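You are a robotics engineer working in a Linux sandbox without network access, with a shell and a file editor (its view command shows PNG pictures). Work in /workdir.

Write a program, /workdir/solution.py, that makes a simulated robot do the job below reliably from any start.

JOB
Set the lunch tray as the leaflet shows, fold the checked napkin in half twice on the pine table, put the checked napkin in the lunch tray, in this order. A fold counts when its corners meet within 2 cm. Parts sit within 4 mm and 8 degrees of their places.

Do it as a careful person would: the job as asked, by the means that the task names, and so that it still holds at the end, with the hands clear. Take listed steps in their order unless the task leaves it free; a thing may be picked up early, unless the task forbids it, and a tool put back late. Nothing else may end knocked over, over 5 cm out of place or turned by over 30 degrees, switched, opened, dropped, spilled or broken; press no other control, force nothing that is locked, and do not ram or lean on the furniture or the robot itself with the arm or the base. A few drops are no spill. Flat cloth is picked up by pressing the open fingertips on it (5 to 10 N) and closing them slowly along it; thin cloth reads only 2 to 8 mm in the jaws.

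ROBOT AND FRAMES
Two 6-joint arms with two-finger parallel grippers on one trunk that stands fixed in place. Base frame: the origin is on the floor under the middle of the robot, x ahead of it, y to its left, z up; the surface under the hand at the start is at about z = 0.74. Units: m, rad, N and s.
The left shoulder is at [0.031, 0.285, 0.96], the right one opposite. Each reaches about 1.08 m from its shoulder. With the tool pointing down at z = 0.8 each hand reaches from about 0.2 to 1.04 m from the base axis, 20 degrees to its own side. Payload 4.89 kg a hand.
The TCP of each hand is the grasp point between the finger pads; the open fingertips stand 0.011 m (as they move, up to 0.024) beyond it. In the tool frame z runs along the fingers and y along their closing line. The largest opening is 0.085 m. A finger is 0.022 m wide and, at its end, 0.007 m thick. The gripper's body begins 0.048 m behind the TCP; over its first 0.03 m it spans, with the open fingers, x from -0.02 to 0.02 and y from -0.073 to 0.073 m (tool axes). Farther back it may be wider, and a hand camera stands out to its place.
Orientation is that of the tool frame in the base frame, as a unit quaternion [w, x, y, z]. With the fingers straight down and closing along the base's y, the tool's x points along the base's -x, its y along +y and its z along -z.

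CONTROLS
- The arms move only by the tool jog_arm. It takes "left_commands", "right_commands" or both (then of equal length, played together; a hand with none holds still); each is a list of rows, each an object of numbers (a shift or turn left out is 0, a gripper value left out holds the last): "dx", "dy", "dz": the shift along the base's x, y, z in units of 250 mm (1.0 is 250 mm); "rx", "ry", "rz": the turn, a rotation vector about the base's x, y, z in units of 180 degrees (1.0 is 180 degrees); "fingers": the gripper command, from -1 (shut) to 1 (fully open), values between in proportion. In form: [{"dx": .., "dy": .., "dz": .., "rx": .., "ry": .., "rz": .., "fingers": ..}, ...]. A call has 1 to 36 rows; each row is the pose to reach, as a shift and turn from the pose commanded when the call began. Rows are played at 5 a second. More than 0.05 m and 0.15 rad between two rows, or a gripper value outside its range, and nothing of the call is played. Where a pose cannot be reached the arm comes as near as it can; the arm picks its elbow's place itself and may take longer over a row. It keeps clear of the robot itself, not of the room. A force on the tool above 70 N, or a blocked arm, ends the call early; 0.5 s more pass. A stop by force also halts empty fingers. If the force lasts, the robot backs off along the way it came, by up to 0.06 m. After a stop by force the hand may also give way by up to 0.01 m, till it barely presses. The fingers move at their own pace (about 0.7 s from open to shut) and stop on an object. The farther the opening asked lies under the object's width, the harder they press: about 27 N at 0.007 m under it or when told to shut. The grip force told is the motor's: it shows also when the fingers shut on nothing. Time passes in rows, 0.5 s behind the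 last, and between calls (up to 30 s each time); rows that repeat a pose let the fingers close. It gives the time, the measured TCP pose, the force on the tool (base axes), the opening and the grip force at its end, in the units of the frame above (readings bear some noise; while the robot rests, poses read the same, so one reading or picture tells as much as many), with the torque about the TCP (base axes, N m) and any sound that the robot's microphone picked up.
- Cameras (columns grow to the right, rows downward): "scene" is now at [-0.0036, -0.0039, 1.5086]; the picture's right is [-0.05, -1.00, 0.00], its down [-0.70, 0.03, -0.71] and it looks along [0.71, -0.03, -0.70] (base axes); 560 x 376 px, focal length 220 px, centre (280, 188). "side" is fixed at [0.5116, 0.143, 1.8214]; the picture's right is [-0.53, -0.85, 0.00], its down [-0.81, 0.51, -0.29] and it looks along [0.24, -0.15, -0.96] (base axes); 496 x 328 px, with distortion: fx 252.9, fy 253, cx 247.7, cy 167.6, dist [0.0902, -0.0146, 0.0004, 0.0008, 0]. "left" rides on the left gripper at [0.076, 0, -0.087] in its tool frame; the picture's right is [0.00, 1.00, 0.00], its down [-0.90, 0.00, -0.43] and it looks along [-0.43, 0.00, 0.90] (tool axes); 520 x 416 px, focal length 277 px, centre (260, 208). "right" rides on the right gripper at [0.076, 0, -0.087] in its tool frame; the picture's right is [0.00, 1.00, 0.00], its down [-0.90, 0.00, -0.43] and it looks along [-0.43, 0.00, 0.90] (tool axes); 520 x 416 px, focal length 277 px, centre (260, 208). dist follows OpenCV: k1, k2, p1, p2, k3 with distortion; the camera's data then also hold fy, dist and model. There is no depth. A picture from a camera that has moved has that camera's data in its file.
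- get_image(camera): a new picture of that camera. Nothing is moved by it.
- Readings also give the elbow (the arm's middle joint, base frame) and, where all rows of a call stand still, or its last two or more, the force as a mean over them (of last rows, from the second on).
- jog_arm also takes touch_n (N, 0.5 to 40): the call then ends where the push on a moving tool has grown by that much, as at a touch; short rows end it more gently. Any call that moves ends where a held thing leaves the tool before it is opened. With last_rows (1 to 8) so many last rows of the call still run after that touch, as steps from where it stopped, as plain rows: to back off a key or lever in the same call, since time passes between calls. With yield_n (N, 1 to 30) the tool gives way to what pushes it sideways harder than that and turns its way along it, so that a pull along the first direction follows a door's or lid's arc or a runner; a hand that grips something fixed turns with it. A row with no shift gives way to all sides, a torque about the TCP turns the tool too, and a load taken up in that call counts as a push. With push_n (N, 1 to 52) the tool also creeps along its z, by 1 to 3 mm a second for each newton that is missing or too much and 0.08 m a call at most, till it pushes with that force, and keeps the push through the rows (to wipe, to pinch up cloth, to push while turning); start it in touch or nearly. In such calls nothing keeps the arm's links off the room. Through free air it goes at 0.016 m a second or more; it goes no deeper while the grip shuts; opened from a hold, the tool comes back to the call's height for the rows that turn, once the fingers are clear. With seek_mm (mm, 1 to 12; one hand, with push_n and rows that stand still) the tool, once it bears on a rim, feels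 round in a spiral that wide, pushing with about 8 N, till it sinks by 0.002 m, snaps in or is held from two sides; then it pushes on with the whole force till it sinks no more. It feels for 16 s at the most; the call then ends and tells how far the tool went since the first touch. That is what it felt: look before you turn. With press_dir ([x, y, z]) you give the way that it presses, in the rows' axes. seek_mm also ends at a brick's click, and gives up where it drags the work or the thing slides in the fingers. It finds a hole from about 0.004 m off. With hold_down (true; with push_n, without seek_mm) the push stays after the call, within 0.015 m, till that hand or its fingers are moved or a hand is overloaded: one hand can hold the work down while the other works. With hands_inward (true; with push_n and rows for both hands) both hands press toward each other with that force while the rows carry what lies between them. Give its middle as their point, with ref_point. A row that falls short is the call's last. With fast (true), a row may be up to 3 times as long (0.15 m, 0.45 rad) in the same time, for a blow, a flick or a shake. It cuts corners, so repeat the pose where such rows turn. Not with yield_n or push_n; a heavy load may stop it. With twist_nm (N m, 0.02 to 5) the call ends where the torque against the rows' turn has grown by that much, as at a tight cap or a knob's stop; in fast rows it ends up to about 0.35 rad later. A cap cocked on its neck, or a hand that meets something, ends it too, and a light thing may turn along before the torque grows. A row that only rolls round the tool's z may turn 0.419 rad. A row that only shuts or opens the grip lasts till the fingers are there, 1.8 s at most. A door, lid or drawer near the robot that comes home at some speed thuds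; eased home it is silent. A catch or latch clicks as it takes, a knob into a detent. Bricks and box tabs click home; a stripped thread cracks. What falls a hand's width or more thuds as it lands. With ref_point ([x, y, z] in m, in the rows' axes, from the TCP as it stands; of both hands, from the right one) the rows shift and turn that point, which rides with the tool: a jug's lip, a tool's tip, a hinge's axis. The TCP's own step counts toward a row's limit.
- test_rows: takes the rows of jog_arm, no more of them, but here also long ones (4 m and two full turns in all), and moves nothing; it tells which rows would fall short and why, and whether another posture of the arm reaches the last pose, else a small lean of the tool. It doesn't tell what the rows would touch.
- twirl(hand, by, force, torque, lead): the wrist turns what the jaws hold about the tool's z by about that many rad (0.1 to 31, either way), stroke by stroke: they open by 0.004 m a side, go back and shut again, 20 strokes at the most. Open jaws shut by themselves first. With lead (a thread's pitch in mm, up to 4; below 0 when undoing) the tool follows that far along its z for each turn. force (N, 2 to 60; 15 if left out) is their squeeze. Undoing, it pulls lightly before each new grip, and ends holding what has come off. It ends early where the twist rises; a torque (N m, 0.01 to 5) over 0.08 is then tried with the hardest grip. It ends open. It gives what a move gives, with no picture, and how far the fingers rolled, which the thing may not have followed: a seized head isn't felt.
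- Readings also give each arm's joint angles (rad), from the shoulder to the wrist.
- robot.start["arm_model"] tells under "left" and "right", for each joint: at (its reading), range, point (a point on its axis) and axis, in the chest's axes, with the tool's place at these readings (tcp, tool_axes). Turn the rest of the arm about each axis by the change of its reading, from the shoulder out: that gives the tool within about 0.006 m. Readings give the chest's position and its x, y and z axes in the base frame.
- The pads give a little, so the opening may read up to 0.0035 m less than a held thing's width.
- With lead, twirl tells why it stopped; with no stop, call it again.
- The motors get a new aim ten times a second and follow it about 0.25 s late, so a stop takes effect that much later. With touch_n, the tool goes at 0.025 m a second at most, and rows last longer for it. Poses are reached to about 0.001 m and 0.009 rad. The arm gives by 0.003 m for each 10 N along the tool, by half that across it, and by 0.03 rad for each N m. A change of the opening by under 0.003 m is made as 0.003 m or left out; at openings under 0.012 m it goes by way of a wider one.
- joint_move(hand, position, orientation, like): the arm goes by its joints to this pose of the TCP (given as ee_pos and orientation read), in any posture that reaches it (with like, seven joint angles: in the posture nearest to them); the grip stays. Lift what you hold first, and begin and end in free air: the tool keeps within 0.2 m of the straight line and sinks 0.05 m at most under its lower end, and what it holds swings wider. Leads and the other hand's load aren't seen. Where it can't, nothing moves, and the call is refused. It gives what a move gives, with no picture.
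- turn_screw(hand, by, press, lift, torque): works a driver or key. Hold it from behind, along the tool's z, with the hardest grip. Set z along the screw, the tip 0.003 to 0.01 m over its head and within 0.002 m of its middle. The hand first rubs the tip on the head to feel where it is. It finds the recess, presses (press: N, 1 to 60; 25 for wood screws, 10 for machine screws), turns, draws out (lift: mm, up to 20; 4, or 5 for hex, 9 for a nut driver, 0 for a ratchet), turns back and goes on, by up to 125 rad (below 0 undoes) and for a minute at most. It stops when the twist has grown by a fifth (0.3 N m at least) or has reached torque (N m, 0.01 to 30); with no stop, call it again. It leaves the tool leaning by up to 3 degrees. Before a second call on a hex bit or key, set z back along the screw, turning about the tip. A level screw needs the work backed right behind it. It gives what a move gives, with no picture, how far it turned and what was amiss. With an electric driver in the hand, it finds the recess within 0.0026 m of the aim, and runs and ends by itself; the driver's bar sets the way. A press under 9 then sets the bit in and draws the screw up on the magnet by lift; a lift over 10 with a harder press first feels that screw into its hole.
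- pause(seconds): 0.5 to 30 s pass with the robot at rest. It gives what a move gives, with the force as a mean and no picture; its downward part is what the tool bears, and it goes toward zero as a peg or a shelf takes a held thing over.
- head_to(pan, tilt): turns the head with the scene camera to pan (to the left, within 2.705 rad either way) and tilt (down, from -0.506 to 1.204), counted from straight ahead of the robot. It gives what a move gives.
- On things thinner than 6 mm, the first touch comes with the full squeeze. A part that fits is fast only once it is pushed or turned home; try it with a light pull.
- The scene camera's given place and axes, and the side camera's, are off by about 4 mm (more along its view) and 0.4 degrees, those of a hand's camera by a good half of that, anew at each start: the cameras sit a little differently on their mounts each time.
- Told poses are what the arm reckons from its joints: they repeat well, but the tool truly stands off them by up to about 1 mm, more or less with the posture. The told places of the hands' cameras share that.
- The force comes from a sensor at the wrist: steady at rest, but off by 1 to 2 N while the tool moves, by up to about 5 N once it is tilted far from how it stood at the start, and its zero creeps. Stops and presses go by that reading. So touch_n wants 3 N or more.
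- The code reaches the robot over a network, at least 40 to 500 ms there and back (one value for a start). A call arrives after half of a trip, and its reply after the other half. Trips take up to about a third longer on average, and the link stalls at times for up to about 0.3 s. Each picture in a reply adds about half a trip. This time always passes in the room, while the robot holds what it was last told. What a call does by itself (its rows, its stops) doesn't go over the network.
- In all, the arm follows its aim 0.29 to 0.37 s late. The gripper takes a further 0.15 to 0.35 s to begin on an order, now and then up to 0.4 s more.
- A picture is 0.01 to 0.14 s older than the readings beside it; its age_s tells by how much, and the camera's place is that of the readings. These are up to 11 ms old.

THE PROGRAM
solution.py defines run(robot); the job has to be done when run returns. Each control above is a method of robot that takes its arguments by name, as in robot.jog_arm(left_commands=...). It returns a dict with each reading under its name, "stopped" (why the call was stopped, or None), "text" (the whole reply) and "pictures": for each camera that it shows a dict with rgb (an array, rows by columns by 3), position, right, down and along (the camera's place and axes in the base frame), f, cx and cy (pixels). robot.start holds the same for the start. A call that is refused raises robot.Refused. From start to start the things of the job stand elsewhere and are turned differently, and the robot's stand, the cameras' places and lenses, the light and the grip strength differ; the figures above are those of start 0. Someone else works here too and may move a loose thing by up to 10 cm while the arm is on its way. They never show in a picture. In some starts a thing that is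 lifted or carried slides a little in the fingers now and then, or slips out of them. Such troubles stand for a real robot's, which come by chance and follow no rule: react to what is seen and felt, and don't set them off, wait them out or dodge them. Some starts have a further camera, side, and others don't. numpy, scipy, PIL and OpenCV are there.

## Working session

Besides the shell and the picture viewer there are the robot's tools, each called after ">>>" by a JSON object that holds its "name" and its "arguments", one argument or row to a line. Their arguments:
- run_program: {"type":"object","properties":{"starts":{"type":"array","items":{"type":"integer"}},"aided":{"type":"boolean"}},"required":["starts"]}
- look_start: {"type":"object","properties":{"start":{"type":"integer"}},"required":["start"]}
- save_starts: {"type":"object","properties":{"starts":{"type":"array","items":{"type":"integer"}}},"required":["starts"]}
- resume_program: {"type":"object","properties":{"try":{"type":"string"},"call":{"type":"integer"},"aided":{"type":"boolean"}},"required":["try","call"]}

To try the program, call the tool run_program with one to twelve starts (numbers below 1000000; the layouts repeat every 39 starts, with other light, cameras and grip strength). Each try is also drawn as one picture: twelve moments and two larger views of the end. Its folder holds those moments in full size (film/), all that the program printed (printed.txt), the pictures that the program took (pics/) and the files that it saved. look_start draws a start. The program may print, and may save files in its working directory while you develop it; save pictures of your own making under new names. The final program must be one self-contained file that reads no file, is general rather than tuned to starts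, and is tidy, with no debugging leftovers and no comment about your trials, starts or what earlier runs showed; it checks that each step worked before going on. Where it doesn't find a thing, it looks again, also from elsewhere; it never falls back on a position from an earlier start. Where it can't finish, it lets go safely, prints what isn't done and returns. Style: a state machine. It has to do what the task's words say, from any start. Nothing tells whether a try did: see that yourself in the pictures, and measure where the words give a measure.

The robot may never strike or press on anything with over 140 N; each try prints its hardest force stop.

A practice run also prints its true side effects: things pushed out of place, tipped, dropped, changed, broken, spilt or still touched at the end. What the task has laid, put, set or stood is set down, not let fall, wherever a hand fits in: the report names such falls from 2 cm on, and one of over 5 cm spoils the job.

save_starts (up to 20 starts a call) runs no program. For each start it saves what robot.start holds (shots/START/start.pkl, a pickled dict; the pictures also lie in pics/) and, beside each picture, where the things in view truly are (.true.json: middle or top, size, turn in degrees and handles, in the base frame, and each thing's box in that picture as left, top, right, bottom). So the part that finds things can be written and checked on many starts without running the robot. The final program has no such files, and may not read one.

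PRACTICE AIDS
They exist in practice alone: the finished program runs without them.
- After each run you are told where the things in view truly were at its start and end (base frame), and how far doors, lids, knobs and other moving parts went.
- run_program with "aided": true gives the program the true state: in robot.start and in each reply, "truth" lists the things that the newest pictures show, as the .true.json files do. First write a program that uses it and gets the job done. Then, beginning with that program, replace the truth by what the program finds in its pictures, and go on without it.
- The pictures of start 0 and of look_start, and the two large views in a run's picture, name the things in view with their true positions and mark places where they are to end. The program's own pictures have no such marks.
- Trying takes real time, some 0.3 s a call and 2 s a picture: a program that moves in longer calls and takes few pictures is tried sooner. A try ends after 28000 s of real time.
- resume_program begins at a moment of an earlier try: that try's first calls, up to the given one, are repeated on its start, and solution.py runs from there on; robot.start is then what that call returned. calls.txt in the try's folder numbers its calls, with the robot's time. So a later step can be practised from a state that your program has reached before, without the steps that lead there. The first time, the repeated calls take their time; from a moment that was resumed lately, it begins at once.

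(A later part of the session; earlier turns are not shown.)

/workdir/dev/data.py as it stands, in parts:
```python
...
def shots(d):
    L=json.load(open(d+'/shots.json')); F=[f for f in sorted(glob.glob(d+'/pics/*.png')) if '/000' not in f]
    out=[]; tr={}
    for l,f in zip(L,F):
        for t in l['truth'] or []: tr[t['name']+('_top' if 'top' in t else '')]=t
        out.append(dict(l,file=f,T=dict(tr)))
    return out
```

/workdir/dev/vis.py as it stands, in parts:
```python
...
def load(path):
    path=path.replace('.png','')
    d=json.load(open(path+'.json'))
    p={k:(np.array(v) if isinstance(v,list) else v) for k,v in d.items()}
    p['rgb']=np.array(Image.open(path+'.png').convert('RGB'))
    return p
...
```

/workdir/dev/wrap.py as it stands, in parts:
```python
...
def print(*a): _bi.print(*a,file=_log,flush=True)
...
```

```bash
cd /workdir && cat src/b_see.py
```

```text
# ------------------------------------------------------------------ vision

CONVINCING = {"red": 0.5, "white": 0.58, "clear": 0.38, "green": 0.44, "black": 0.48}


def ramp(values, low, high):
    """0 at `low`, 1 at `high`, in proportion between them."""
    return np.clip((values - low) / (high - low), 0, 1).astype(np.float32)


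def pine_colour(picture):
    """The colour of the table top, against which all other colours are judged."""
    rgb = cv2.blur(picture["rgb"].astype(np.float32), (3, 3)) + 4
    red, green, blue = rgb.transpose(2, 0, 1)
    wood = (green > 0.68 * red) & (green < 0.92 * red) & (blue < 0.75 * green) & (red > 70)
    return np.median(rgb[wood] if wood.sum() > 2000 else rgb.reshape(-1, 3), axis=0)


class Grid:
    """A level raster; rows run along x and columns along y."""

    def __init__(self, low, high, step):
        self.step = step
        self.xy = np.stack(np.meshgrid(np.arange(low[0], high[0], step),
                                       np.arange(low[1], high[1], step), indexing="ij"), axis=-1)

    @classmethod
    def around(cls, point, reach, step):
        return cls(np.subtract(point[:2], reach), np.add(point[:2], reach), step)

    def points(self, height):
        return np.dstack([self.xy, np.full(self.xy.shape[:2], TABLE + height)])

    def peak(self, score):
        index = np.unravel_index(np.argmax(score), score.shape)
        return at_height(self.xy[index], 0), float(score[index])

    def polar(self, radius):
        """Distance and direction of each cell of a kernel that covers this radius."""
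        reach = int(radius / self.step) + 1
        x, y = np.mgrid[-reach:reach + 1, -reach:reach + 1] * self.step
        return np.hypot(x, y), np.arctan2(y, x)


def correlate(image, kernel):
    return cv2.filter2D(image.astype(np.float32), -1, kernel.astype(np.float32),
                        borderType=cv2.BORDER_CONSTANT)


class View:
    """A hand camera's picture, with the hand itself masked out."""

    def __init__(self, picture, gap, pine, mount):
        self.picture = picture
        self.rgb = ((picture["rgb"].astype(np.float32) + 4) / pine).astype(np.float32)
        self.centre = np.array([picture["cx"], picture["cy"]]) - 0.5
        self.free = self.clear_of_hand(gap)
        self.remount(mount)

    def remount(self, mount):
        """Correct the told place of the camera by a shift and a turn on its mount."""
        axes = np.column_stack([self.picture[key] for key in ("right", "down", "along")])
        self.origin = self.picture["position"] + axes @ mount[:3]
        self.axes = axes @ Rotation.from_rotvec(mount[3:]).as_matrix()

    def clear_of_hand(self, gap):
        free = np.ones(self.rgb.shape[:2], np.uint8)
        tip = 0.0255 - 1.75 * gap ** 2
        for side in (1, -1):
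            def section(z, inner, outer, half):
                return [(x, side * y, z) for x in (-half, half) for y in (inner, outer)]
            heel = section(tip - 0.034, gap / 2 - 0.001, gap / 2 + 0.014, 0.013)
            pad = section(tip + 0.001, gap / 2 - 0.001, gap / 2 + 0.008, 0.012) + heel
            link = section(-0.055, 0.01 + gap / 5, 0.05 + gap / 3, 0.021) + heel
            palm = section(-0.058, 0, 0.07, 0.02) + section(-0.075, 0, 0.07, 0.025)
            for corners in (pad, link, palm):
                pixels = self.pixels((np.array(corners) - CAMERA_AT) @ CAMERA_AXES)
                cv2.fillConvexPoly(free, cv2.convexHull(pixels.round().astype(np.int32)), 0)
        return cv2.erode(free, np.ones((3, 3), np.uint8)).astype(np.float32)

    def hide(self, part, foot):
        """Leave out what a part with its foot at this point covers."""
        ring = (part.radius + 0.001) * circle(16) + foot
        outline = self.project(np.vstack([ring, ring + part.height * Z]))
        cv2.fillConvexPoly(self.free, cv2.convexHull(outline.clip(-3000, 3000).astype(np.int32)), 0)

    def pixels(self, local):
        return self.centre + self.picture["f"] * local[..., :2] / np.maximum(local[..., 2:], 1e-3)

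    def project(self, points):
        return self.pixels((points - self.origin) @ self.axes)

    def unproject(self, pixels, height):
        rays = np.concatenate([(pixels - self.centre) / self.picture["f"],
                               np.ones(pixels.shape[:-1] + (1,))], axis=-1) @ self.axes.T
        return self.origin + rays * (TABLE + height - self.origin[2]) / rays[..., 2:]

    def sample(self, points):
        """The colours at a 2-d array of points, and whether each point is in sight."""
        where = self.project(points).astype(np.float32)
        rgb = cv2.remap(self.rgb, where, None, cv2.INTER_CUBIC, borderMode=cv2.BORDER_REPLICATE)
        seen = cv2.remap(self.free, where, None, cv2.INTER_NEAREST, borderValue=0)
        return np.maximum(rgb, 0.02), seen

    def trace(self, points, normals, reach, dark_line=False):
        """How far along its normal the edge at each point lies, and how clear it is."""
        offsets = np.linspace(-reach, reach, 41)
        lines = points[:, None] + offsets[:, None] * normals[:, None]
        rgb, seen = self.sample(lines)
        per_pixel = 41 / np.linalg.norm(self.project(lines[:, -1]) - self.project(lines[:, 0]), axis=1)
        rgb = cv2.GaussianBlur(np.sqrt(rgb), (0, 1), 0.6 * float(np.median(per_pixel)))
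        slope = np.gradient(rgb, axis=1) * per_pixel[:, None, None]
        if dark_line:
            strength = np.gradient(slope[..., 0], axis=1) * per_pixel[:, None]
        else:
            strength = np.linalg.norm(slope, axis=2)
        best = np.argmax((strength * np.exp(-0.5 * (offsets / reach) ** 2))[:, 1:-1], axis=1) + 1
        before, peak, after = (strength[np.arange(len(best)), best + k] for k in (-1, 0, 1))
        fine = np.clip(0.5 * (before - after) / np.minimum(before - 2 * peak + after, -1e-9), -1, 1)
        return offsets[best] + fine * reach / 20, ramp(peak, 0.012, 0.05) * seen.min(axis=1)


def likeness(rgb, colour):
    """How well each pixel fits the named colour, from 0 to 1."""
    red, green, blue = np.moveaxis(np.log(rgb), -1, 0)
    redness, yellowness = red - green + 0.2, green - blue + 0.36
    grey = ramp(np.abs(redness), 0.12, 0.07) * ramp(np.abs(yellowness), 0.17, 0.09)
    return {
        "red": lambda: ramp(redness, 0.2, 0.35) * ramp(yellowness, 0.18, 0.11),
        "white": lambda: grey * ramp(green, -0.2, 0.05),
        "black": lambda: grey * ramp(green, -0.1, -0.5),
        "green": lambda: ramp(redness, 0.02, -0.12) * ramp(yellowness, 0.15, 0.3),
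        "gold": lambda: ramp(redness, -0.08, 0.0) * ramp(yellowness, 0.2, 0.4),
        "pine": lambda: ramp(yellowness, 0.14, 0.22) * ramp(np.abs(redness - 0.19), 0.09, 0.05),
        "walnut": lambda: ramp(redness, 0.19, 0.25) * ramp(yellowness, 0.08, 0.14) * ramp(green, -0.1, -0.3),
    }[colour]()


def ring_evidence(rgb, seen, grid, radius):
    """For each cell, the share of a circle round it that shows as an edge, and the share in sight."""
    smooth = cv2.GaussianBlur(np.sqrt(rgb), (0, 0), 0.7)
    along_x, along_y = np.gradient(smooth, axis=(0, 1))
    weight = seen / ((along_x ** 2 + along_y ** 2).sum(axis=2) + 0.03 ** 2)
    distance, angle = grid.polar(radius + 0.004)
    ring = np.exp(-0.5 * ((distance - radius) / 0.0012) ** 2)
    ring /= ring.sum()
    edges = (correlate((along_x ** 2 - along_y ** 2).sum(axis=2) * weight, ring * np.cos(2 * angle))
             + correlate(2 * (along_x * along_y).sum(axis=2) * weight, ring * np.sin(2 * angle)))
    return edges, correlate(seen, ring)


class Tray:
    """Where the tray lies."""

    def __init__(self, centre, yaw):
        self.centre, self.yaw = at_height(centre, 0), yaw

    def point(self, local, height=0.0):
        return self.centre + turn(Z, self.yaw) @ [local[0], local[1], height]

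    def local(self, points):
        return (points[..., :2] - self.centre[:2]) @ turn(Z, self.yaw)[:2, :2]

    def ground(self, point):
        """The height on which a thing stands at this point."""
        return TRAY_FLOOR if (np.abs(self.local(point)) < TRAY_HALF).all() else 0.0

    def outline(self, empty):
        """Points and outward normals of the top edges: the outer sides first, then the inner ones."""
        (far, left), (inner_x, inner_y) = TRAY_HALF, TRAY_INNER
        points, normals = [], []
        for start, end, normal in (((far, -left), (far, left), X), ((-far, -left), (far, -left), -Y),
                                   ((inner_x, inner_y), (inner_x, left), -X),
                                   ((-far, inner_y), (inner_x, inner_y), Y)):
            points.append(np.linspace([*start, 0], [*end, 0], 32)[2:-2])
            normals.append(np.tile(normal, (28, 1)))
        for part in empty:
            points.append(np.array([*part.pocket[:2], 0]) + part.pocket[2] * circle(40))
            normals.append(-circle(40))
        rotation = turn(Z, self.yaw)
        return np.vstack(points) @ rotation.T + self.centre + TRAY_TOP * Z, np.vstack(normals) @ rotation.T

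    def trace(self, view, empty, reach):
        """The outline with its offsets in this view; outer edges count only where their wall is hidden."""
        points, normals = self.outline(empty)
        offsets, clear = view.trace(points, normals, reach)
        clear[:56] *= (((view.origin - points) * normals).sum(axis=1) < 0)[:56]
        return points, normals, offsets, clear

    def fitted(self, view, empty, reaches=(0.006, 0.003, 0.002)):
        """The tray that fits the edges in this view best, and the share of them that agree."""
        tray, agreeing = self, 0.0
        for reach in reaches:
            points, normals, offsets, clear = tray.trace(view, empty, reach)
            if clear.sum() < 25:
                return self, 0.0
            lever = np.cross(points - tray.centre, normals)[:, 2]
            step, residual = robust_solve(np.column_stack([normals[:, :2], lever]), offsets, reach / 5, clear)
            tray = Tray(tray.centre[:2] + step[:2], tray.yaw + step[2])
            agreeing = clear[np.abs(residual) < 0.0007].sum() / clear.sum()
        return tray, agreeing


def search_tray(view, empty):
    """Find the tray anywhere on the table; None if it does not show."""
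    grid = Grid((0.35, -0.75), (1.25, 0.45), 0.003)
    rgb, seen = view.sample(grid.points(TRAY_TOP))
    wood = (likeness(rgb, "walnut") - likeness(rgb, "pine")) * seen
    distance, angle = grid.polar(0.22)
    best = (0.0, None)
    for yaw in np.arange(-0.4, 0.41, 0.05):
        beyond = np.maximum(np.abs(distance * np.cos(angle - yaw)) - TRAY_HALF[0],
                            np.abs(distance * np.sin(angle - yaw)) - TRAY_HALF[1])
        inside, outside = (beyond < 0) & (beyond > -0.025), (beyond > 0) & (beyond < 0.025)
        centre, score = grid.peak(correlate(wood, inside / inside.sum() - outside / outside.sum()))
        if score > best[0]:
            best = (score, Tray(centre, yaw))
    if best[0] < 0.5:
        return None
    tray, agreeing = best[1].fitted(view, empty, (0.012, 0.008, 0.005, 0.003))
    return tray if agreeing > 0.4 else None


def calibrate(views, tray):
    """The camera's error on its mount that makes all views of the empty tray agree."""
    marks = []
    for view in views:
        fit, agreeing = tray.fitted(view, PARTS, (0.01, 0.006, 0.003))
        points, normals, offsets, clear = fit.trace(view, PARTS, 0.003)
        marks.append((view.project(points + offsets[:, None] * normals), clear * (agreeing > 0.4)))

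    def misfit(values):
        points, normals = Tray(values[6:8], values[8]).outline(PARTS)
        for view in views:
            view.remount(values[:6])
        return np.concatenate([((view.unproject(pixels, TRAY_TOP) - points) * normals).sum(axis=1)
                               for view, (pixels, _) in zip(views, marks)])

    def cost(values, weights):
        return np.r_[misfit(values) * weights / 0.003, values[:3] / 0.002, values[3:6] / 0.004]

    guess = np.r_[np.zeros(6), tray.centre[:2], tray.yaw]
    for width in (0.005, 0.002, 0.001, 0.001):
        weights = np.concatenate([clear for _, clear in marks]) / (1 + (misfit(guess) / width) ** 2)
        guess = least_squares(cost, guess, args=(weights,), x_scale=0.001).x
    misfit(guess)
    return guess[:6], Tray(guess[6:8], guess[8])


def part_evidence(view, part, grid, foot=0.0):
    """For each cell, how much it looks as if the part stood there, and how well that shows."""
    height, radius = part.rim
    rgb, seen = view.sample(grid.points(foot + height))
    ring, in_sight = ring_evidence(rgb, seen, grid, radius)
    ring = np.maximum(ring, 0) / np.maximum(in_sight, 0.6)
    distance = grid.polar(radius + 0.008)[0]
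    disc = (distance < 0.8 * radius) / (distance < 0.8 * radius).sum()
    if part.colour == "clear":
        line = cv2.morphologyEx(np.log(rgb[..., 0]), cv2.MORPH_BLACKHAT, np.ones((5, 5), np.uint8))
        band = np.abs(distance - radius) < 0.0012
        colour = correlate(ramp(line, 0.1, 0.35) * seen, band / band.sum()) / np.maximum(in_sight, 0.6)
    elif part.colour == "green":
        cap = correlate(likeness(rgb, "gold") * seen, disc)
        rgb, seen = view.sample(grid.points(foot + 0.08))
        wide = (distance < 0.021) / (distance < 0.021).sum()
        colour = cap * ramp(correlate(likeness(rgb, "green") * seen, wide), 0.03, 0.25)
    else:
        match = likeness(rgb, part.colour) * seen
        band = (distance > radius + 0.003) & (distance < radius + 0.008)
        colour = correlate(match, disc) * ramp(correlate(match, band / band.sum()), 0.8, 0.3)
    return np.sqrt(ring * np.maximum(colour, 0)), ramp(in_sight, 0.5, 0.9)


def search_part(views, part, grid, allowed=True, foot=0.0):
    """The foot of the upright part by all these views together; None if it does not show."""
    evidence = [part_evidence(view, part, grid, foot) for view in views]
    score = sum(score * sight for score, sight in evidence) / (sum(sight for _, sight in evidence) + 0.2)
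    place, best = grid.peak(score * allowed)
    return place + foot * Z if best > CONVINCING[part.colour] else None


def measure_part(view, part, foot):
    """Fit the part's rim near `foot` (a point under it): the foot, the error of size, the share that fits."""
    height, radius = part.rim
    foot, swell, agreeing = np.array(foot), 0.0, 0.0
    normals = circle(72)
    shown = np.ones(72)
    if height < part.height:            # a dome: towards the camera its body hides the outline
        towards = (view.origin - foot) * [1, 1, 0]
        shown = normals @ towards < 0.45 * np.linalg.norm(towards)
    for reach in (0.005, 0.003, 0.002):
        points = foot + height * Z + (radius + swell) * normals
        offsets, clear = view.trace(points, normals, reach, dark_line=part.colour == "clear")
        clear = clear * shown
        if clear.sum() < 10:
            return foot, swell, 0.0
        step, residual = robust_solve(np.column_stack([normals[:, :2], np.ones(72)]), offsets, reach / 6, clear)
        foot[:2] += step[:2]
        swell += step[2]
        agreeing = clear[np.abs(residual) < 0.0005].sum() / shown.sum()
    return foot, swell, agreeing


def table_region(views, grid):
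    """The cells of the grid that lie on the pine table."""
    wood = np.zeros(grid.xy.shape[:2], bool)
    for view in views:
        rgb, seen = view.sample(grid.points(0))
        wood |= np.maximum(likeness(rgb, "pine"), likeness(rgb, "walnut")) * seen > 0.5
    wood = cv2.morphologyEx(wood.astype(np.uint8), cv2.MORPH_OPEN, np.ones((5, 5), np.uint8))
    region = np.zeros_like(wood)
    patches = cv2.findContours(wood, cv2.RETR_EXTERNAL, cv2.CHAIN_APPROX_SIMPLE)[0]
    if patches:
        cv2.fillConvexPoly(region, cv2.convexHull(max(patches, key=cv2.contourArea)), 1)
    return region > 0


def near_edge(views):
    """The x of the table's near edge, from the views that look down on it from above the table."""
    grid = Grid((0.3, -0.6), (0.85, 0.5), 0.001)
    found = []
    for view in views:
        rgb, seen = view.sample(grid.points(0))
        wood = cv2.blur(likeness(rgb, "pine") * seen, (1, 3))
        step = correlate(wood - (1 - wood) * seen, np.r_[-np.ones(15), 0, np.ones(15)][:, None] / 30)
        edge = grid.xy[step.argmax(axis=0), 0, 0][step.max(axis=0) > 0.85]
        found += list(edge[edge < view.origin[0] - 0.02])
    if len(found) < 50:
        raise Unfinished("the table's edge was not found")
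    return float(np.median(found)) + grid.step


def napkin_outline(view, edge):
    """Points round as much of the checked napkin as lies beyond the table's edge; None if it does not show."""
    grid = Grid((edge + 0.003, -0.45), (edge + 0.65, 0.75), 0.001)
    rgb, seen = view.sample(grid.points(0.002))
    red, green, blue = np.moveaxis(np.log(cv2.blur(rgb, (3, 3))), -1, 0)
    undyed = (green - blue < -0.2) & (seen > 0)
    checks = cv2.morphologyEx((undyed & (red - green > 0.06)).astype(np.uint8), cv2.MORPH_OPEN, np.ones((5, 5)))
    near_checks = cv2.dilate(checks, cv2.getStructuringElement(cv2.MORPH_ELLIPSE, (45, 45))) > 0
    cloth = (undyed & near_checks & ((red - green > -0.02) | (green > -0.25))).astype(np.uint8)
    for operation in (cv2.MORPH_CLOSE, cv2.MORPH_OPEN):
        cloth = cv2.morphologyEx(cloth, operation, np.ones((5, 5)))
    patches = cv2.findContours(cloth, cv2.RETR_EXTERNAL, cv2.CHAIN_APPROX_NONE)[0]
    largest = max(patches, key=cv2.contourArea, default=None)
    if largest is None or cv2.contourArea(largest) < 4000:
        return None
    return grid.points(0)[largest[:, 0, 1], largest[:, 0, 0]]


class Sheet:
    """The napkin's outline, taken as a four-cornered sheet."""

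    def __init__(self, outline):
        flat = (1000 * outline[:, :2]).astype(np.float32)
        box = cv2.minAreaRect(flat)
        yaw = (np.radians(box[2]) + np.pi / 4) % (np.pi / 2) - np.pi / 4
        corners = []
        for diagonal in (heading(yaw + np.pi * k / 4) for k in (3, 5, 7, 1)):
            out = outline @ diagonal
            tip = outline[out > out.max() - 0.008].mean(axis=0)
            corners.append(tip + (0.5 * (out.max() - tip @ diagonal) + 0.003) * diagonal)
        self.corners = near_left, near_right, far_right, far_left = np.array(corners)
        self.centre = self.corners.mean(axis=0)
        self.near, self.far = (near_left + near_right) / 2, (far_left + far_right) / 2
        self.yaw = np.arctan2(*(self.far - self.near)[1::-1])
        self.length = np.linalg.norm(self.far - self.near)
        self.width = np.linalg.norm(near_left + far_left - near_right - far_right) / 2
        self.filled = cv2.contourArea(flat) / (box[1][0] * box[1][1])


def far_end(outline):
    """The middle of the far end of a strip that runs away from the robot."""
    end = outline[outline[:, 0] > outline[:, 0].max() - 0.05]
    middle = (end[:, 1].min() + end[:, 1].max()) / 2
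    aside = np.abs(end[:, 1] - middle)
    x = np.median(end[aside < 0.06, 0])
    sides = end[(aside > 0.06) & (end[:, 0] < x - 0.008), 1]
    return at_height((x, (np.median(sides[sides < middle]) + np.median(sides[sides > middle])) / 2), 0)
```

```bash
cd /workdir && cat dev/wrap.py dev/clothonly.py dev/ids.py dev/res.sh dev/resume.py dev/top.py; cat tmp/v.py | head -20; ls runs | tail -20; ls runs/027_start8 runs/027_start8/pics
```

```text
# ---- development logging
import json as _json, traceback as _tb, builtins as _bi
np.set_printoptions(precision=4,suppress=True,linewidth=200)
_log=open('log.txt','w')
def print(*a): _bi.print(*a,file=_log,flush=True)
_SH=[]; TRUTH={}
class _Robot:
    def __init__(s,r): s.r=r; s.start=r.start; s.Refused=r.Refused; s.last=r.start; s.n=0; s.note(r.start)
    def note(s,rep):
        for t in rep.get('truth') or []: TRUTH[t['name']+('_top' if 'top' in t else '')]=t
    def jog_arm(s,**k):
        rep=s.last=s.r.jog_arm(**k); s.n+=1
        snd=[l for l in rep['text'].split('\n') if 'sound' in l or 'heard' in l]
        print('  #%d t%.0f'%(s.n,rep['t']),*['%s%d %s F%s g%.4f'%(h[0],len(k[h+'_commands']),rep[h+'_ee_pos'],rep[h+'_wrist_force'],rep[h+'_finger_gap']) for h in HANDS if h+'_commands' in k],{a:b for a,b in k.items() if 'comm' not in a} or '',('STOP '+rep['stopped'][:90]) if rep['stopped'] else '',*snd); s.note(rep); _nap()
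        return rep
    def get_image(s,camera):
        rep=s.r.get_image(camera=camera); s.n+=1; s.note(rep)
        _SH.append(dict(tag=_ST[0],cam=camera,truth=rep.get('truth'),pos=s.last['right_ee_pos'],quat=s.last['right_orientation'],gap=s.last['right_finger_gap'],n=s.n)); _json.dump(_SH,open('shots.json','w'))
        print('  #%d picture'%s.n,camera); _nap(); return rep
    def __getattr__(s,n):
        def f(**k): s.n+=1; return getattr(s.r,n)(**k)
        return f
_ST=['']; _LN=[None]
def _nap(tag='      nap',force=False):
    if not ('NAPKIN' in _ST[0] or 'FOLD' in _ST[0]) or 'checked napkin' not in TRUTH: return
    C=np.array(TRUTH['checked napkin']['own_corners']); e=TRUTH['pine table_top']['top'][0]-0.36
    if not force and _LN[0] is not None and np.abs(C-_LN[0]).max()<0.0015: return
    _LN[0]=C
    print(tag,' '.join('(%d %d %d)'%tuple(np.round(1000*(c-[e,0,0.74]))) for c in C),'spread %.0f'%(1000*max(np.linalg.norm(p-q) for p in C for q in C)))
import pickle as _pk, base64 as _b64
_KEPT=[]; _RESUME=None
def _plain(v):
    if isinstance(v,(Tray,Sheet)): return ('OBJ',type(v).__name__,v.__dict__)
    if isinstance(v,Part): return ('PART',v.name)
    if isinstance(v,dict): return {_plain(k):_plain(x) for k,x in v.items()}
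    if isinstance(v,list): return [_plain(x) for x in v]
    return v
def _unplain(v):
    if isinstance(v,tuple) and v and isinstance(v[0],str):
        if v[0]=='OBJ': o=object.__new__(globals()[v[1]]); o.__dict__.update(v[2]); return o
        if v[0]=='PART': return next(p for p in PARTS if p.name==v[1])
    if isinstance(v,dict): return {_unplain(k):_unplain(x) for k,x in v.items()}
    if isinstance(v,list): return [_unplain(x) for x in v]
    return v
def _keep(job,n):
    _KEPT.append(dict(n=job.robot.n,state=n,aim=job.arms.aim.copy(),truth=dict(TRUTH),tune=dict(TUNE),job={k:_plain(v) for k,v in job.__dict__.items() if k not in ('robot','arms','visits')}))
    _pk.dump(_KEPT,open('kept.pkl','wb'))
_survey=Job.survey
def _resumed(self):
    if not _RESUME: return _survey(self)
    k=_pk.loads(_b64.b64decode(_RESUME)); self.__dict__.update(_unplain(k['job'])); self.arms.aim=k['aim']; self.robot.n=k['n']
    for a,b in k['truth'].items(): TRUTH.setdefault(a,b)
    for a,b in k['tune'].items(): TUNE.setdefault(a,b)
    return State[k['state']]
Job.survey=_resumed
def _state(n,f):
    def g(self):
        _ST[0]=n+' '+(self.part.name if self.part else ''); print('STATE',_ST[0]); _keep(self,n); r=f(self); _nap('RESULT '+n,True); return r
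    return g
for _s in State:
    if hasattr(Job,_s.name.lower()): setattr(Job,_s.name.lower(),_state(_s.name,getattr(Job,_s.name.lower())))
def _short(v):
    if isinstance(v,Tray): return 'Tray(%s %.4f)'%(v.centre[:2],v.yaw)
    if isinstance(v,Sheet): return 'Sheet(%s L%.4f W%.4f yaw%.3f fill%.2f)'%((v.corners[:,:2]*1000).round().astype(int).tolist(),v.length,v.width,v.yaw,v.filled)
    if isinstance(v,(tuple,list)): return ' '.join(map(_short,v))
    if isinstance(v,(float,np.floating)): return '%.4f'%v
    return getattr(v,'name',None) or str(v).replace('\n','')
def _spy(f):
    def g(*a,**k):
        r=f(*a,**k); print('   ',f.__name__,_short(r)); return r
    return g
for _n in ('measure_part','search_part','calibrate','search_tray','search_lying','near_edge','far_end'):
    if _n in globals(): globals()[_n]=_spy(globals()[_n])
Tray.fitted=_spy(Tray.fitted); Job.held_foot=_spy(Job.held_foot); Job.sight_napkin=_spy(Job.sight_napkin)
_run=run; VARIANTS={}; IDS={}
def run(robot):
    TUNE.update(VARIANTS.get(IDS.get(tuple(robot.start['left_ee_pos'])),{})); print('TUNE',TUNE)
    try: _run(_Robot(robot))
    except Exception: print('CRASH',_tb.format_exc())
    print('END')
def _skip(self):
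    self.part=None; return State.FIND_NAPKIN
Job.next_part=_skip
Job.locate_parts=lambda self,views,parts: []
IDS={(0.6318, 0.1608, 1.0149): 0, (0.6042, 0.248, 1.0512): 1, (0.6224, 0.2472, 1.0882): 2, (0.5561, 0.2114, 1.0092): 3, (0.5623, 0.3537, 0.9954): 4, (0.5461, 0.1269, 1.0615): 5, (0.6382, 0.0688, 0.9837): 6, (0.6961, 0.3056, 1.017): 7, (0.5317, 0.1765, 1.0679): 8, (0.5776, 0.1806, 1.0479): 9, (0.5993, 0.0932, 1.0007): 10, (0.5506, 0.1045, 0.9965): 11, (0.5038, 0.2461, 1.0888): 12, (0.6465, 0.3668, 1.089): 13, (0.5387, 0.1549, 1.0816): 14, (0.5935, 0.2717, 1.0648): 15, (0.5445, 0.1328, 1.0529): 16, (0.6451, 0.0411, 1.0086): 17, (0.5962, 0.1378, 1.0872): 18, (0.6247, 0.2453, 1.014): 19, (0.5789, 0.2211, 1.0425): 20, (0.603, 0.2665, 1.0436): 21, (0.552, 0.2805, 1.0742): 22, (0.6101, 0.1101, 1.0765): 23, (0.588, 0.3226, 1.0737): 24, (0.5374, 0.16, 1.0278): 25, (0.5544, 0.0827, 1.0831): 26, (0.5454, 0.2409, 1.058): 27, (0.6573, 0.1118, 0.9933): 28, (0.6459, 0.3246, 1.0896): 29, (0.5504, 0.1067, 1.0513): 30, (0.615, 0.1462, 1.0425): 31, (0.7099, 0.2324, 0.9857): 32, (0.586, 0.1008, 1.0385): 33, (0.6137, 0.2145, 1.0058): 34, (0.6472, 0.212, 1.0047): 35, (0.6583, 0.2167, 1.0255): 36, (0.5897, 0.126, 0.9874): 37, (0.5909, 0.2677, 1.0172): 38}
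for d in runs/$1_*; do echo "== $d $(grep -h TUNE $d/log.txt | cut -c6-)"; sed -n '/STATE FIND_NAP/,$p;/STATE .*_FOLD/,$p;/STATE CARRY/,$p' $d/log.txt | uniq | grep -hE "${2:-RESULT (FIRST|SECOND|CARRY)|Not fin|CRASH|Error|STOP|push_n.: 7| l11 .* r11}" | sed -E 's/F?\[[^]]*\]//g; s/\{.push.*//' | awk '/^  #/ && !/STOP/ {printf "%s %s | ", $4, $6; next} {print}' | cut -c1-${3:-170}; done
import sys,pickle,base64
K=[k for k in pickle.load(open(sys.argv[1]+'/kept.pkl','rb')) if k['state']==sys.argv[2]][int(sys.argv[3]) if len(sys.argv)>3 else -1]
open('tmp/resume.py','w').write('_RESUME=%r\n'%base64.b64encode(pickle.dumps(K)))
print('call',K['n'])
exec(open('dev/t_nap.py').read().split("if __name__")[0])
# usage: top.py run_dir tagword idx...  -> rectified views
rows=[]
for d in sys.argv[3:]:
    sh,V=views(d); T=search_tray(V[0],PARTS); m,T=calibrate(V[:5],T); tb=sh[3]['T']['pine table_top']['top']; E=tb[0]-0.36
    L=[(s,v) for s,v in zip(sh,V) if any(w in s['tag'] for w in sys.argv[1].split(','))]
    ims=[]
    for k in map(int,sys.argv[2].split(',')):
        s,v=L[k]; v.remount(m); yc=np.array(s['T']['checked napkin']['centre'])[1]
        g=Grid((E-0.06,yc-0.13),(E+0.34,yc+0.13),0.001); w=v.project(g.points(0.002)).astype(np.float32)
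        im=cv2.remap(v.picture['rgb'],w,None,cv2.INTER_CUBIC); im[60,::3]=(0,255,255)
        for c in s['T']['checked napkin']['own_corners']: cv2.circle(im,(int((c[1]-yc+0.13)*1000),int((c[0]-E+0.06)*1000)),2,(0,0,255),-1)
        ims.append(im[:400,:260][::-1,::-1])
    rows.append(np.hstack(ims))
Image.fromarray(np.vstack(rows)).save('tmp/a.png')
VARIANTS={k:dict(lay=-0.5) for k in (26,19,8,16)}
025_start16
025_start19
025_start26
025_start30
025_start35
025_start9
026_start16
026_start19
026_start26
026_start30
026_start35
026_start9
027_start11
027_start16
027_start19
027_start26
027_start30
027_start35
027_start8
027_start9
runs/027_start8:
calls.txt
film
film.png
kept.pkl
log.txt
pics
printed.txt
shots.json
solution.py

runs/027_start8/pics:
000_left.json
000_left.png
000_right.json
000_right.png
000_scene.json
000_scene.png
000_side.json
000_side.png
003_right.json
003_right.png
006_right.json
006_right.png
008_right.json
008_right.png
011_right.json
011_right.png
013_right.json
013_right.png
017_right.json
017_right.png
031_right.json
031_right.png
033_right.json
033_right.png
038_right.json
038_right.png
053_right.json
053_right.png
059_right.json
059_right.png
061_right.json
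061_right.png
062_left.json
062_left.png
064_right.json
064_right.png
067_right.json
067_right.png
069_right.json
069_right.png
071_right.json
071_right.png
074_right.json
074_right.png
081_right.json
081_right.png
088_right.json
088_right.png
090_right.json
090_right.png
091_left.json
091_left.png
095_right.json
095_right.png
103_right.json
103_right.png
```

```bash
cd /workdir && sed -n '/STATE FIND_NAP/,$p' runs/027_start8/log.txt | cut -c1-220; cat runs/027_start8/printed.txt | tail -30; cat runs/027_start8/calls.txt | tail -5
```

```text
STATE FIND_NAPKIN 
  #12 t18 l1 [0.4503, 0.52, 1.0801] F[-0.2, 0.1, 0.4] g0.0851  
      nap (35 468 1) (35 145 1) (357 139 1) (357 462 1) spread 460
  #13 t22 r14 [0.6969, 0.2042, 1.1677] F[-0.2, -0.9, 0.7] g0.0851  
  #14 picture right
    sight_napkin Sheet([[618, 467], [617, 148], [936, 142], [940, 460]] L0.3201 W0.3185 yaw-0.021 fill0.92)
RESULT FIND_NAPKIN (35 468 1) (35 145 1) (357 139 1) (357 462 1) spread 460
STATE DRAW_NAPKIN 
  #15 t30 r36 [0.6497, 0.182, 0.8929] F[0.7, -0.1, -0.2] g0.0201  
  #16 t31 r2 [0.6501, 0.1817, 0.8599] F[0.1, -0.2, 0.1] g0.0201  
  #17 t35 l15 [0.6557, 0.4315, 0.8599] F[-0.4, -0.3, 0.7] g0.0205  
  #18 t36 l4 [0.6554, 0.4318, 0.7703] F[-0.3, -0.1, 0.7] g0.0205 r4 [0.6499, 0.1821, 0.7701] F[0.7, -0.3, 0.0] g0.0201  
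  #19 t40 l15 [0.6386, 0.3991, 0.7655] F[0.4, 0.6, 2.2] g0.0205 r15 [0.6383, 0.1491, 0.7659] F[0.5, 0.7, 2.4] g0.0201 {'push_n': 3, 'press_dir': [0, 0, -1]} 
      nap (14 434 1) (24 112 1) (347 117 1) (336 440 1) spread 460
  #20 t42 l8 [0.6382, 0.3986, 0.8646] F[-0.2, 0.1, -0.1] g0.0205 r8 [0.6379, 0.1487, 0.8644] F[0.3, 0.4, -1.0] g0.0201  
RESULT DRAW_NAPKIN (13 434 1) (24 112 1) (347 117 1) (336 440 1) spread 460
STATE FIND_NAPKIN 
  #21 t46 l15 [0.4498, 0.5195, 1.0789] F[0.2, -0.1, 0.2] g0.0851  
  #22 t54 r36 [0.6966, 0.2043, 1.1666] F[-0.5, 0.8, 0.3] g0.0851  
  #23 t55 r1 [0.6969, 0.2041, 1.1663] F[0.5, 0.3, 1.2] g0.0851  
  #24 picture right
  #25 t56 r2 [0.6798, 0.1891, 1.1707] F[0.2, 0.4, 0.4] g0.0851  
  #26 picture right
    sight_napkin Sheet([[597, 434], [606, 115], [926, 120], [917, 438]] L0.3200 W0.3187 yaw0.015 fill0.92)
RESULT FIND_NAPKIN (13 434 1) (24 112 1) (347 117 1) (336 440 1) spread 460
STATE FIRST_FOLD 
  #27 t65 r36 [0.7664, 0.1338, 0.8636] F[0.4, -0.4, -0.3] g0.0357  
  #28 t66 r1 [0.7664, 0.1338, 0.8636] F[0.3, -0.4, 0.2] g0.0357  
  #29 t69 l15 [0.756, 0.4188, 0.8642] F[0.2, 0.1, 0.6] g0.0353  
  #30 picture right
  #31 t71 l4 [0.7565, 0.4194, 0.7693] F[-0.3, -0.1, 0.7] g0.0353 r4 [0.7665, 0.1339, 0.7687] F[0.6, 0.1, -0.1] g0.0357  
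  #32 t81 l12 [0.7568, 0.4195, 0.7656] F[0.7, -0.2, 6.5] g0.0019 r12 [0.7669, 0.1339, 0.7659] F[1.4, -0.9, 7.7] g0.0019 {'push_n': 7, 'press_dir': [0, 0, -1]} 
      nap (30 436 1) (42 113 1) (331 117 1) (318 440 1) spread 439
  #33 t89 l35 [0.8909, 0.3228, 0.9303] F[-0.6, 0.0, 0.8] g0.0019 r35 [0.6056, 0.3194, 0.9295] F[0.9, -0.2, 0.7] g0.0019  
      nap (333 332 19) (10 333 18) (1 323 18) (323 313 21) spread 332
  #34 t94 l21 [0.8739, 0.1132, 0.7691] F[-1.5, 1.8, 0.7] g0.0019 r21 [0.5884, 0.1122, 0.7666] F[1.0, 0.2, 0.7] g0.0019  
      nap (317 269 2) (-6 271 2) (-13 270 -3) (308 261 1) spread 330
  #35 t96 l3 [0.8739, 0.1135, 0.7696] F[-0.4, 2.4, 1.9] g0.0247 r3 [0.5885, 0.1122, 0.7676] F[0.1, 0.5, 2.4] g0.0251  
  #36 t98 l6 [0.8725, 0.1142, 0.8883] F[-1.0, 1.4, 0.1] g0.0247 r6 [0.5883, 0.1119, 0.8865] F[-0.2, 0.3, -0.1] g0.0247  
  #37 t102 l18 [0.4488, 0.5192, 1.0764] F[0.2, -0.8, 0.6] g0.0851  
  #38 t108 r25 [0.6713, 0.1417, 1.0891] F[-0.1, 0.1, -0.4] g0.0851  
  #39 picture right
    sight_napkin Sheet([[585, 272], [585, 112], [889, 108], [900, 269]] L0.3093 W0.1603 yaw-0.011 fill0.93)
RESULT FIRST_FOLD (318 269 2) (-6 271 2) (-13 270 -3) (308 261 1) spread 331
STATE SECOND_FOLD 
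  #40 t116 r35 [0.5793, 0.1145, 0.8833] F[0.4, 0.3, 0.4] g0.0600  
  #41 t120 l17 [0.5778, 0.2682, 0.8795] F[1.1, 0.5, 0.7] g0.0604  
  #42 t124 l13 [0.5898, 0.2485, 0.7524] F[1.1, 0.1, 0.7] g0.0604 r13 [0.591, 0.1344, 0.7562] F[-0.7, 0.1, 0.7] g0.0600  
  #43 picture right
  #44 t127 l11 [0.5689, 0.2484, 0.7596] F[2.5, -0.2, 2.6] g0.0042 r11 [0.57, 0.1351, 0.7632] F[0.1, 0.3, 1.2] g0.0027  
      nap (301 280 2) (-12 270 18) (-15 267 21) (295 271 1) spread 317
  #45 picture right
  #46 picture left
  #47 t130 l9 [0.6398, 0.2482, 0.8525] F[1.4, -0.1, 0.2] g0.0019 r9 [0.6406, 0.1345, 0.8569] F[-0.3, 0.2, -0.6] g0.0023  
      nap (301 280 2) (59 270 111) (56 267 114) (295 271 1) spread 270
  #48 picture right
    far_end [0.879  0.1985 0.74  ]
  #49 t132 l9 [0.5551, 0.2485, 0.9305] F[0.1, -0.3, -0.5] g0.0019 r9 [0.5555, 0.1346, 0.9347] F[1.1, -0.1, -1.0] g0.0023  
      nap (167 280 2) (-26 270 188) (-28 268 193) (160 271 1) spread 273
  #50 picture right
    far_end [0.745 0.198 0.74 ]
  #51 t134 l5 [0.5255, 0.2485, 0.9304] F[0.4, -0.5, -0.1] g0.0019 r5 [0.5267, 0.1348, 0.9345] F[0.9, 0.0, -0.7] g0.0023  
      nap (142 280 2) (-56 270 188) (-57 268 193) (135 271 1) spread 276
  #52 picture right
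    far_end [0.72  0.198 0.74 ]
  #53 t136 l2 [0.5217, 0.2487, 0.9303] F[0.9, -0.5, 0.4] g0.0019 r2 [0.5226, 0.1352, 0.9344] F[0.6, 0.5, -0.5] g0.0023  
      nap (139 280 2) (-60 270 188) (-61 268 193) (132 271 1) spread 277
  #54 picture right
    far_end [0.717  0.1985 0.74  ]
tab 0.02165058213676674 end [0.134  0.1985 0.74  ]
  #55 t141 l23 [0.7043, 0.255, 0.7737] F[-0.4, -0.4, 0.7] g0.0019 r23 [0.7061, 0.1416, 0.7779] F[0.4, -0.2, -1.0] g0.0023  
      nap (144 279 2) (122 276 31) (123 274 36) (136 270 1) spread 40
  #56 picture right
  #57 t143 l3 [0.7043, 0.2549, 0.7736] F[-0.1, -0.1, 0.3] g0.0201 r3 [0.7054, 0.1412, 0.778] F[0.6, -0.1, -1.3] g0.0205  
      nap (144 279 2) (131 274 29) (131 272 31) (136 270 1) spread 33
  #58 t145 l6 [0.7298, 0.2547, 0.8035] F[-1.0, -0.1, -0.1] g0.0201 r6 [0.7288, 0.1406, 0.808] F[0.7, -0.2, -1.3] g0.0205  
      nap (144 279 2) (144 276 2) (144 275 3) (136 270 1) spread 12
  #59 t147 l4 [0.6994, 0.2547, 0.9041] F[0.1, -0.2, -0.2] g0.0201 r4 [0.7008, 0.1418, 0.9078] F[0.8, 0.5, -1.7] g0.0205  
  #60 t151 l16 [0.4495, 0.519, 1.0769] F[0.5, -0.6, 0.1] g0.0847  
  #61 t158 r35 [0.5829, 0.1352, 0.9936] F[0.3, -0.2, 0.2] g0.0851  
  #62 picture right
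    sight_napkin Sheet([[584, 281], [585, 118], [733, 118], [725, 278]] L0.1442 W0.1621 yaw-0.009 fill0.91)
RESULT SECOND_FOLD (144 279 2) (144 276 2) (144 275 3) (136 270 1) spread 12
STATE CARRY_NAPKIN 
  #63 t166 r35 [0.579, 0.1254, 0.8831] F[0.2, 0.2, 0.4] g0.0600  
  #64 t171 l17 [0.5785, 0.2787, 0.8798] F[0.6, -0.2, 1.0] g0.0600  
  #65 t174 l13 [0.5905, 0.2587, 0.7523] F[0.4, 0.3, 0.8] g0.0600 r13 [0.591, 0.1456, 0.7563] F[-0.9, 0.2, 0.1] g0.0600  
  #66 t176 l7 [0.5919, 0.2587, 0.7782] F[0.9, 0.1, -0.1] g0.0600 r7 [0.5924, 0.1451, 0.7824] F[-0.6, 0.2, 0.1] g0.0600  
  #67 picture right
  #68 t179 l11 [0.57, 0.2586, 0.7619] F[2.9, 0.5, 7.5] g0.0046 r11 [0.5701, 0.1454, 0.7657] F[0.9, 0.5, 5.7] g0.0023  
      nap (140 279 2) (138 272 3) (135 271 4) (133 270 1) spread 11
  #69 picture right
  #70 picture left
  #71 t187 l35 [0.8766, 0.0326, 0.9473] F[0.9, 0.3, -0.2] g0.0030 r35 [0.8772, -0.0803, 0.9518] F[-0.4, 0.5, 0.3] g0.0023  
      nap (298 51 47) (300 40 53) (316 37 56) (297 40 51) spread 25
  #72 t192 l17 [0.7414, 0.0328, 0.7819] F[1.1, 0.4, 1.7] g0.0030 r17 [0.7422, -0.0802, 0.7863] F[0.4, 0.1, 1.0] g0.0023  
      nap (301 55 12) (301 44 12) (299 43 16) (275 32 6) spread 35
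  #73 picture right
  #74 t194 l3 [0.7412, 0.0329, 0.782] F[0.9, -0.3, 0.8] g0.0205 r3 [0.7422, -0.0802, 0.7863] F[0.0, 0.0, 1.2] g0.0198  
  #75 t195 l4 [0.7315, 0.0334, 0.8215] F[1.0, -0.1, 0.0] g0.0205 r4 [0.7323, -0.0801, 0.8256] F[-0.2, 0.8, 0.0] g0.0198  
      nap (301 55 12) (301 44 12) (299 42 18) (275 32 6) spread 35
  #76 t196 l4 [0.7316, 0.0333, 0.942] F[1.0, 0.4, -0.4] g0.0205 r4 [0.7321, -0.0804, 0.9462] F[-0.2, 0.2, 0.0] g0.0198  
RESULT CARRY_NAPKIN (301 55 12) (301 44 12) (299 42 18) (275 32 6) spread 35
STATE CHECK_NAPKIN 
  #77 t200 l16 [0.4492, 0.5196, 1.0764] F[0.1, -0.7, 0.0] g0.0851  
  #78 t208 r36 [0.7413, -0.0662, 0.9941] F[0.0, 0.0, -0.5] g0.0851  
  #79 t209 r1 [0.7413, -0.0662, 0.9941] F[-0.5, 0.4, -0.6] g0.0851  
  #80 picture right
    sight_napkin Sheet([[722, 68], [714, -122], [887, -117], [886, 61]] L0.1687 W0.1845 yaw-0.007 fill0.87)
RESULT CHECK_NAPKIN (301 55 12) (301 44 12) (299 42 18) (275 32 6) spread 35
END
76 196.5 s jog_arm
77 200.5 s jog_arm
78 208.4 s jog_arm
79 209.3 s jog_arm
80 209.4 s get_image
```

View /workdir/runs/027_start8/film.png

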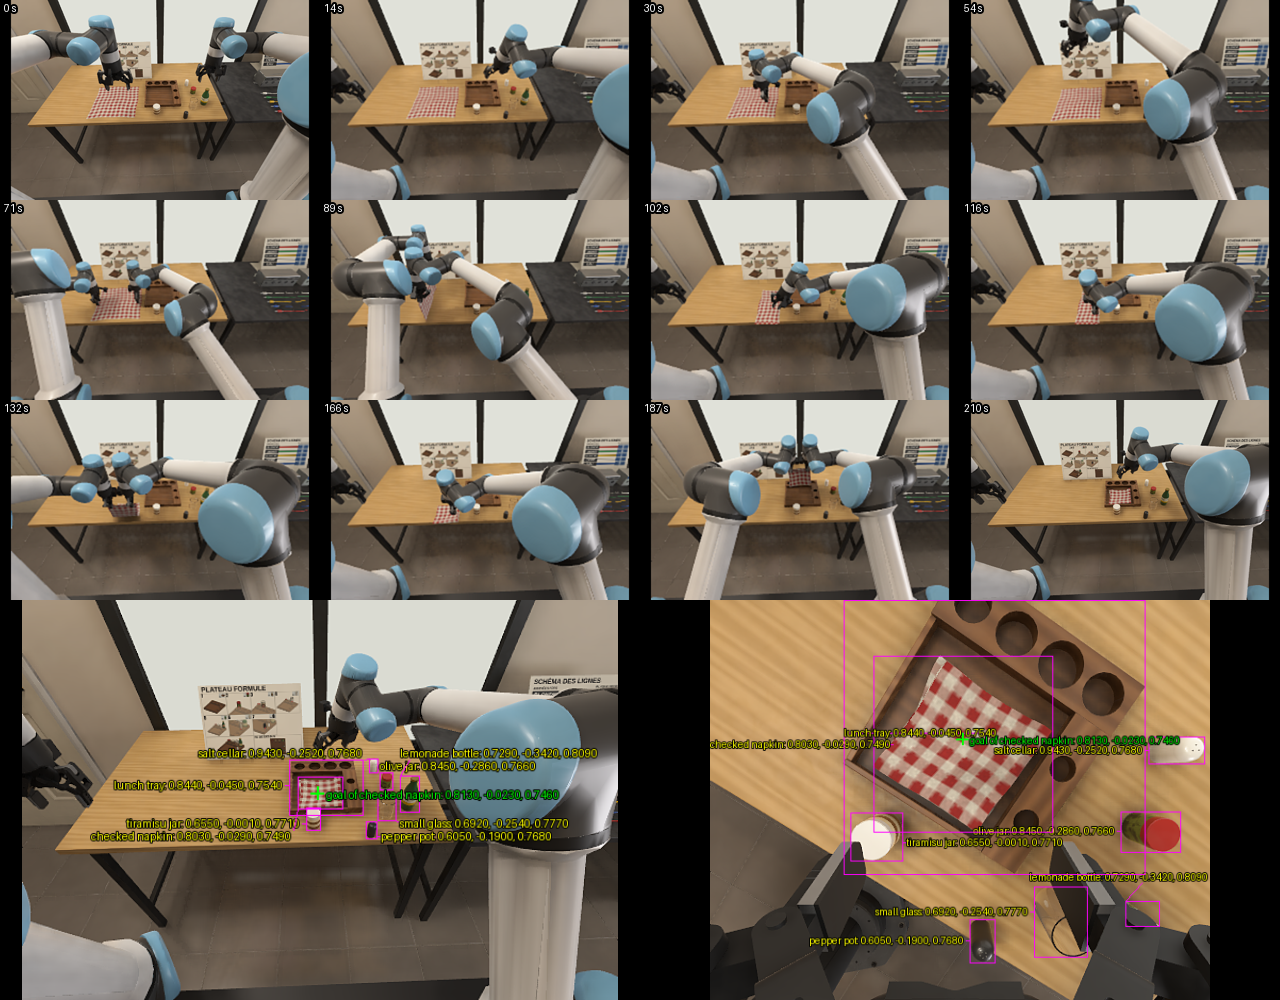

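```bash
cd /workdir && cat > dev/pinch.py <<'E'
import sys,re,glob,json,numpy as np
np.set_printoptions(precision=1,suppress=True,linewidth=200)
def naps(l): return np.array([list(map(float,t.split())) for t in re.findall(r'\(([-\d ]+)\)',l)])
for d in sorted(sum((glob.glob('runs/%s_*'%r) for r in sys.argv[1:]),[])):
    L=open(d+'/log.txt').read().split('\n'); sh=json.load(open(d+'/shots.json'))
    E=[t for s in sh for t in s['truth'] or [] if t['name']=='pine table' and 'top' in t][0]['top'][0]-0.36
    C=None
    for i,l in enumerate(L):
        if 'RESULT FIND_NAP' in l: C=naps(l)
        if "'push_n': 7" in l and C is not None:
            p=[np.array(eval(x))[:2]*1000-[E*1000,0] for x in re.findall(r'[lr]\d+ (\[[^]]*\])',l)]
            g=re.findall(r'g(0\.\d+)',l); F=re.findall(r'F(\[[^]]*\])',l)
            ml,mr=(C[0]+C[3])[:2]/2,(C[1]+C[2])[:2]/2
            u=(C[3]+C[2]-C[0]-C[1])[:2]; u/=np.linalg.norm(u); v=np.array([-u[1],u[0]])
            after=naps(L[i+1]) if 'nap' in L[i+1] else C
            R=[naps(x) for x in L[i:] if 'RESULT FIRST' in x]
            s='%s %-22s L(%5.1f %5.1f) R(%5.1f %5.1f) g%s pull%s'%(d[5:].ljust(12),L[0][5:],(p[0]-ml)@u,(p[0]-ml)@v,(p[1]-mr)@u,(p[1]-mr)@v,[x[-2:] for x in g],((after-C)[:,:2]@u).round().astype(int))
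            if R: R=R[0]; s+=' 0-3%s 1-2%s'%((R[0]-R[3])[:2].astype(int),(R[1]-R[2])[:2].astype(int))
            print(s)
E
python3 dev/pinch.py 024 025 026 027
```

```text
024_start16   SURVEY                L(  1.0 -18.5) R( -5.2  19.2) g['20', '20'] pull[ 19  13 -19 -18] 0-3[8 8] 1-2[7 4]
024_start19   SURVEY                L(  2.1 -15.8) R( -3.7  21.3) g['19', '19'] pull[ 18  15 -17 -17] 0-3[12  7] 1-2[ 1 10]
024_start26   SURVEY                L(  1.7 -14.4) R( -6.3  21.4) g['24', '45'] pull[ 18  16 -20 -17] 0-3[21  4] 1-2[ 5 19]
024_start30   SURVEY                L(  3.7 -17.3) R( -3.3  20.1) g['20', '15'] pull[ 18  15 -17 -15] 0-3[10 10] 1-2[7 3]
024_start35   SURVEY                L(  5.7 -17.0) R( -2.1  21.2) g['17', '17'] pull[ 21  16 -16 -11] 0-3[15  7] 1-2[ 7 19]
024_start9    SURVEY                L(  1.1 -18.7) R( -4.6  18.1) g['20', '20'] pull[ 19  13 -18 -17] 0-3[9 9] 1-2[7 5]
025_start16   SURVEY                L(  0.4 -18.2) R( -5.2  19.0) g['16', '16'] pull[ 18  12 -18 -18] 0-3[ 6 15] 1-2[5 2]
025_start19   SURVEY                L(  1.0 -15.1) R( -3.9  21.5) g['19', '15'] pull[ 17  14 -18 -18] 0-3[10  8] 1-2[6 8]
025_start26   SURVEY                L(  2.5 -14.6) R( -5.2  21.2) g['19', '16'] pull[ 18  12 -19 -16] 0-3[10  7] 1-2[ 2 12]
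025_start30   SURVEY                L(  3.4 -17.8) R( -3.2  20.0) g['20', '15'] pull[ 18  15 -17 -16] 0-3[11  9] 1-2[6 1]
025_start35   SURVEY                L(  5.2 -16.6) R( -2.1  21.6) g['17', '17'] pull[ 20  15 -18 -11] 0-3[11  8] 1-2[ 9 13]
025_start9    SURVEY                L(  1.2 -18.6) R( -4.0  18.2) g['20', '20'] pull[ 19  14 -18 -17] 0-3[10  8] 1-2[7 3]
026_start16   SURVEY                L( -3.6 -18.5) R( -9.2  18.9) g['20', '20'] pull[ 12  20 -13 -22] 0-3[-6 20] 1-2[ -8 -24]
026_start19   SURVEY                L( -2.0 -15.2) R( -7.5  22.1) g['19', '15'] pull[ 16  12 -28 -18] 0-3[14  5] 1-2[11  4]
026_start26   SURVEY                L( -2.5 -14.9) R(-10.0  21.2) g['24', '24'] pull[ 15  18 -13 -21] 0-3[-5 12] 1-2[ -7 -25]
026_start30   SURVEY                L( -0.6 -17.5) R( -7.4  20.1) g['20', '15'] pull[ 17  18 -12 -19] 0-3[ 6 10] 1-2[  8 -14]
026_start35   SURVEY                L(  1.5 -16.7) R( -6.2  21.2) g['20', '17'] pull[ 19  12 -27 -17] 0-3[12  5] 1-2[10  8]
026_start9    SURVEY                L( -2.6 -18.3) R( -8.7  19.1) g['36', '20'] pull[ 16  20 -11 -19] 0-3[5 8] 1-2[ 3 -4]
027_start11  {}                     L(  1.4 -20.9) R( -0.2  16.8) g['21', '21'] pull[ 18  17 -16 -17] 0-3[10 10] 1-2[7 4]
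027_start16  {'lay': -0.5}          L( -1.8 -17.9) R( -1.5  18.4) g['16', '20'] pull[ 16  17 -17 -19] 0-3[ 6 13] 1-2[6 2]
027_start19  {'lay': -0.5}          L( -1.0 -15.1) R( -1.3  22.2) g['19', '15'] pull[ 17  17 -17 -17] 0-3[10  8] 1-2[5 0]
027_start26  {'lay': -0.5}          L( -1.1 -15.3) R( -1.9  20.9) g['24', '16'] pull[ 17  16 -17 -17] 0-3[ 9 13] 1-2[7 4]
027_start30  {}                     L(  0.6 -17.1) R( -0.8  19.6) g['20', '20'] pull[ 17  18 -17 -17] 0-3[15  6] 1-2[13 19]
027_start35  {}                     L(  2.1 -16.2) R(  0.1  21.0) g['20', '17'] pull[ 17  18 -16 -16] 0-3[13  7] 1-2[11 21]
027_start8   {'lay': -0.5}          L(  0.0 -17.5) R( -0.3  19.4) g['19', '19'] pull[ 17  18 -16 -18] 0-3[10  8] 1-2[7 1]
027_start9   {}                     L( -1.5 -18.7) R( -1.4  18.8) g['20', '20'] pull[ 16  16 -16 -18] 0-3[11  9] 1-2[10  8]
```

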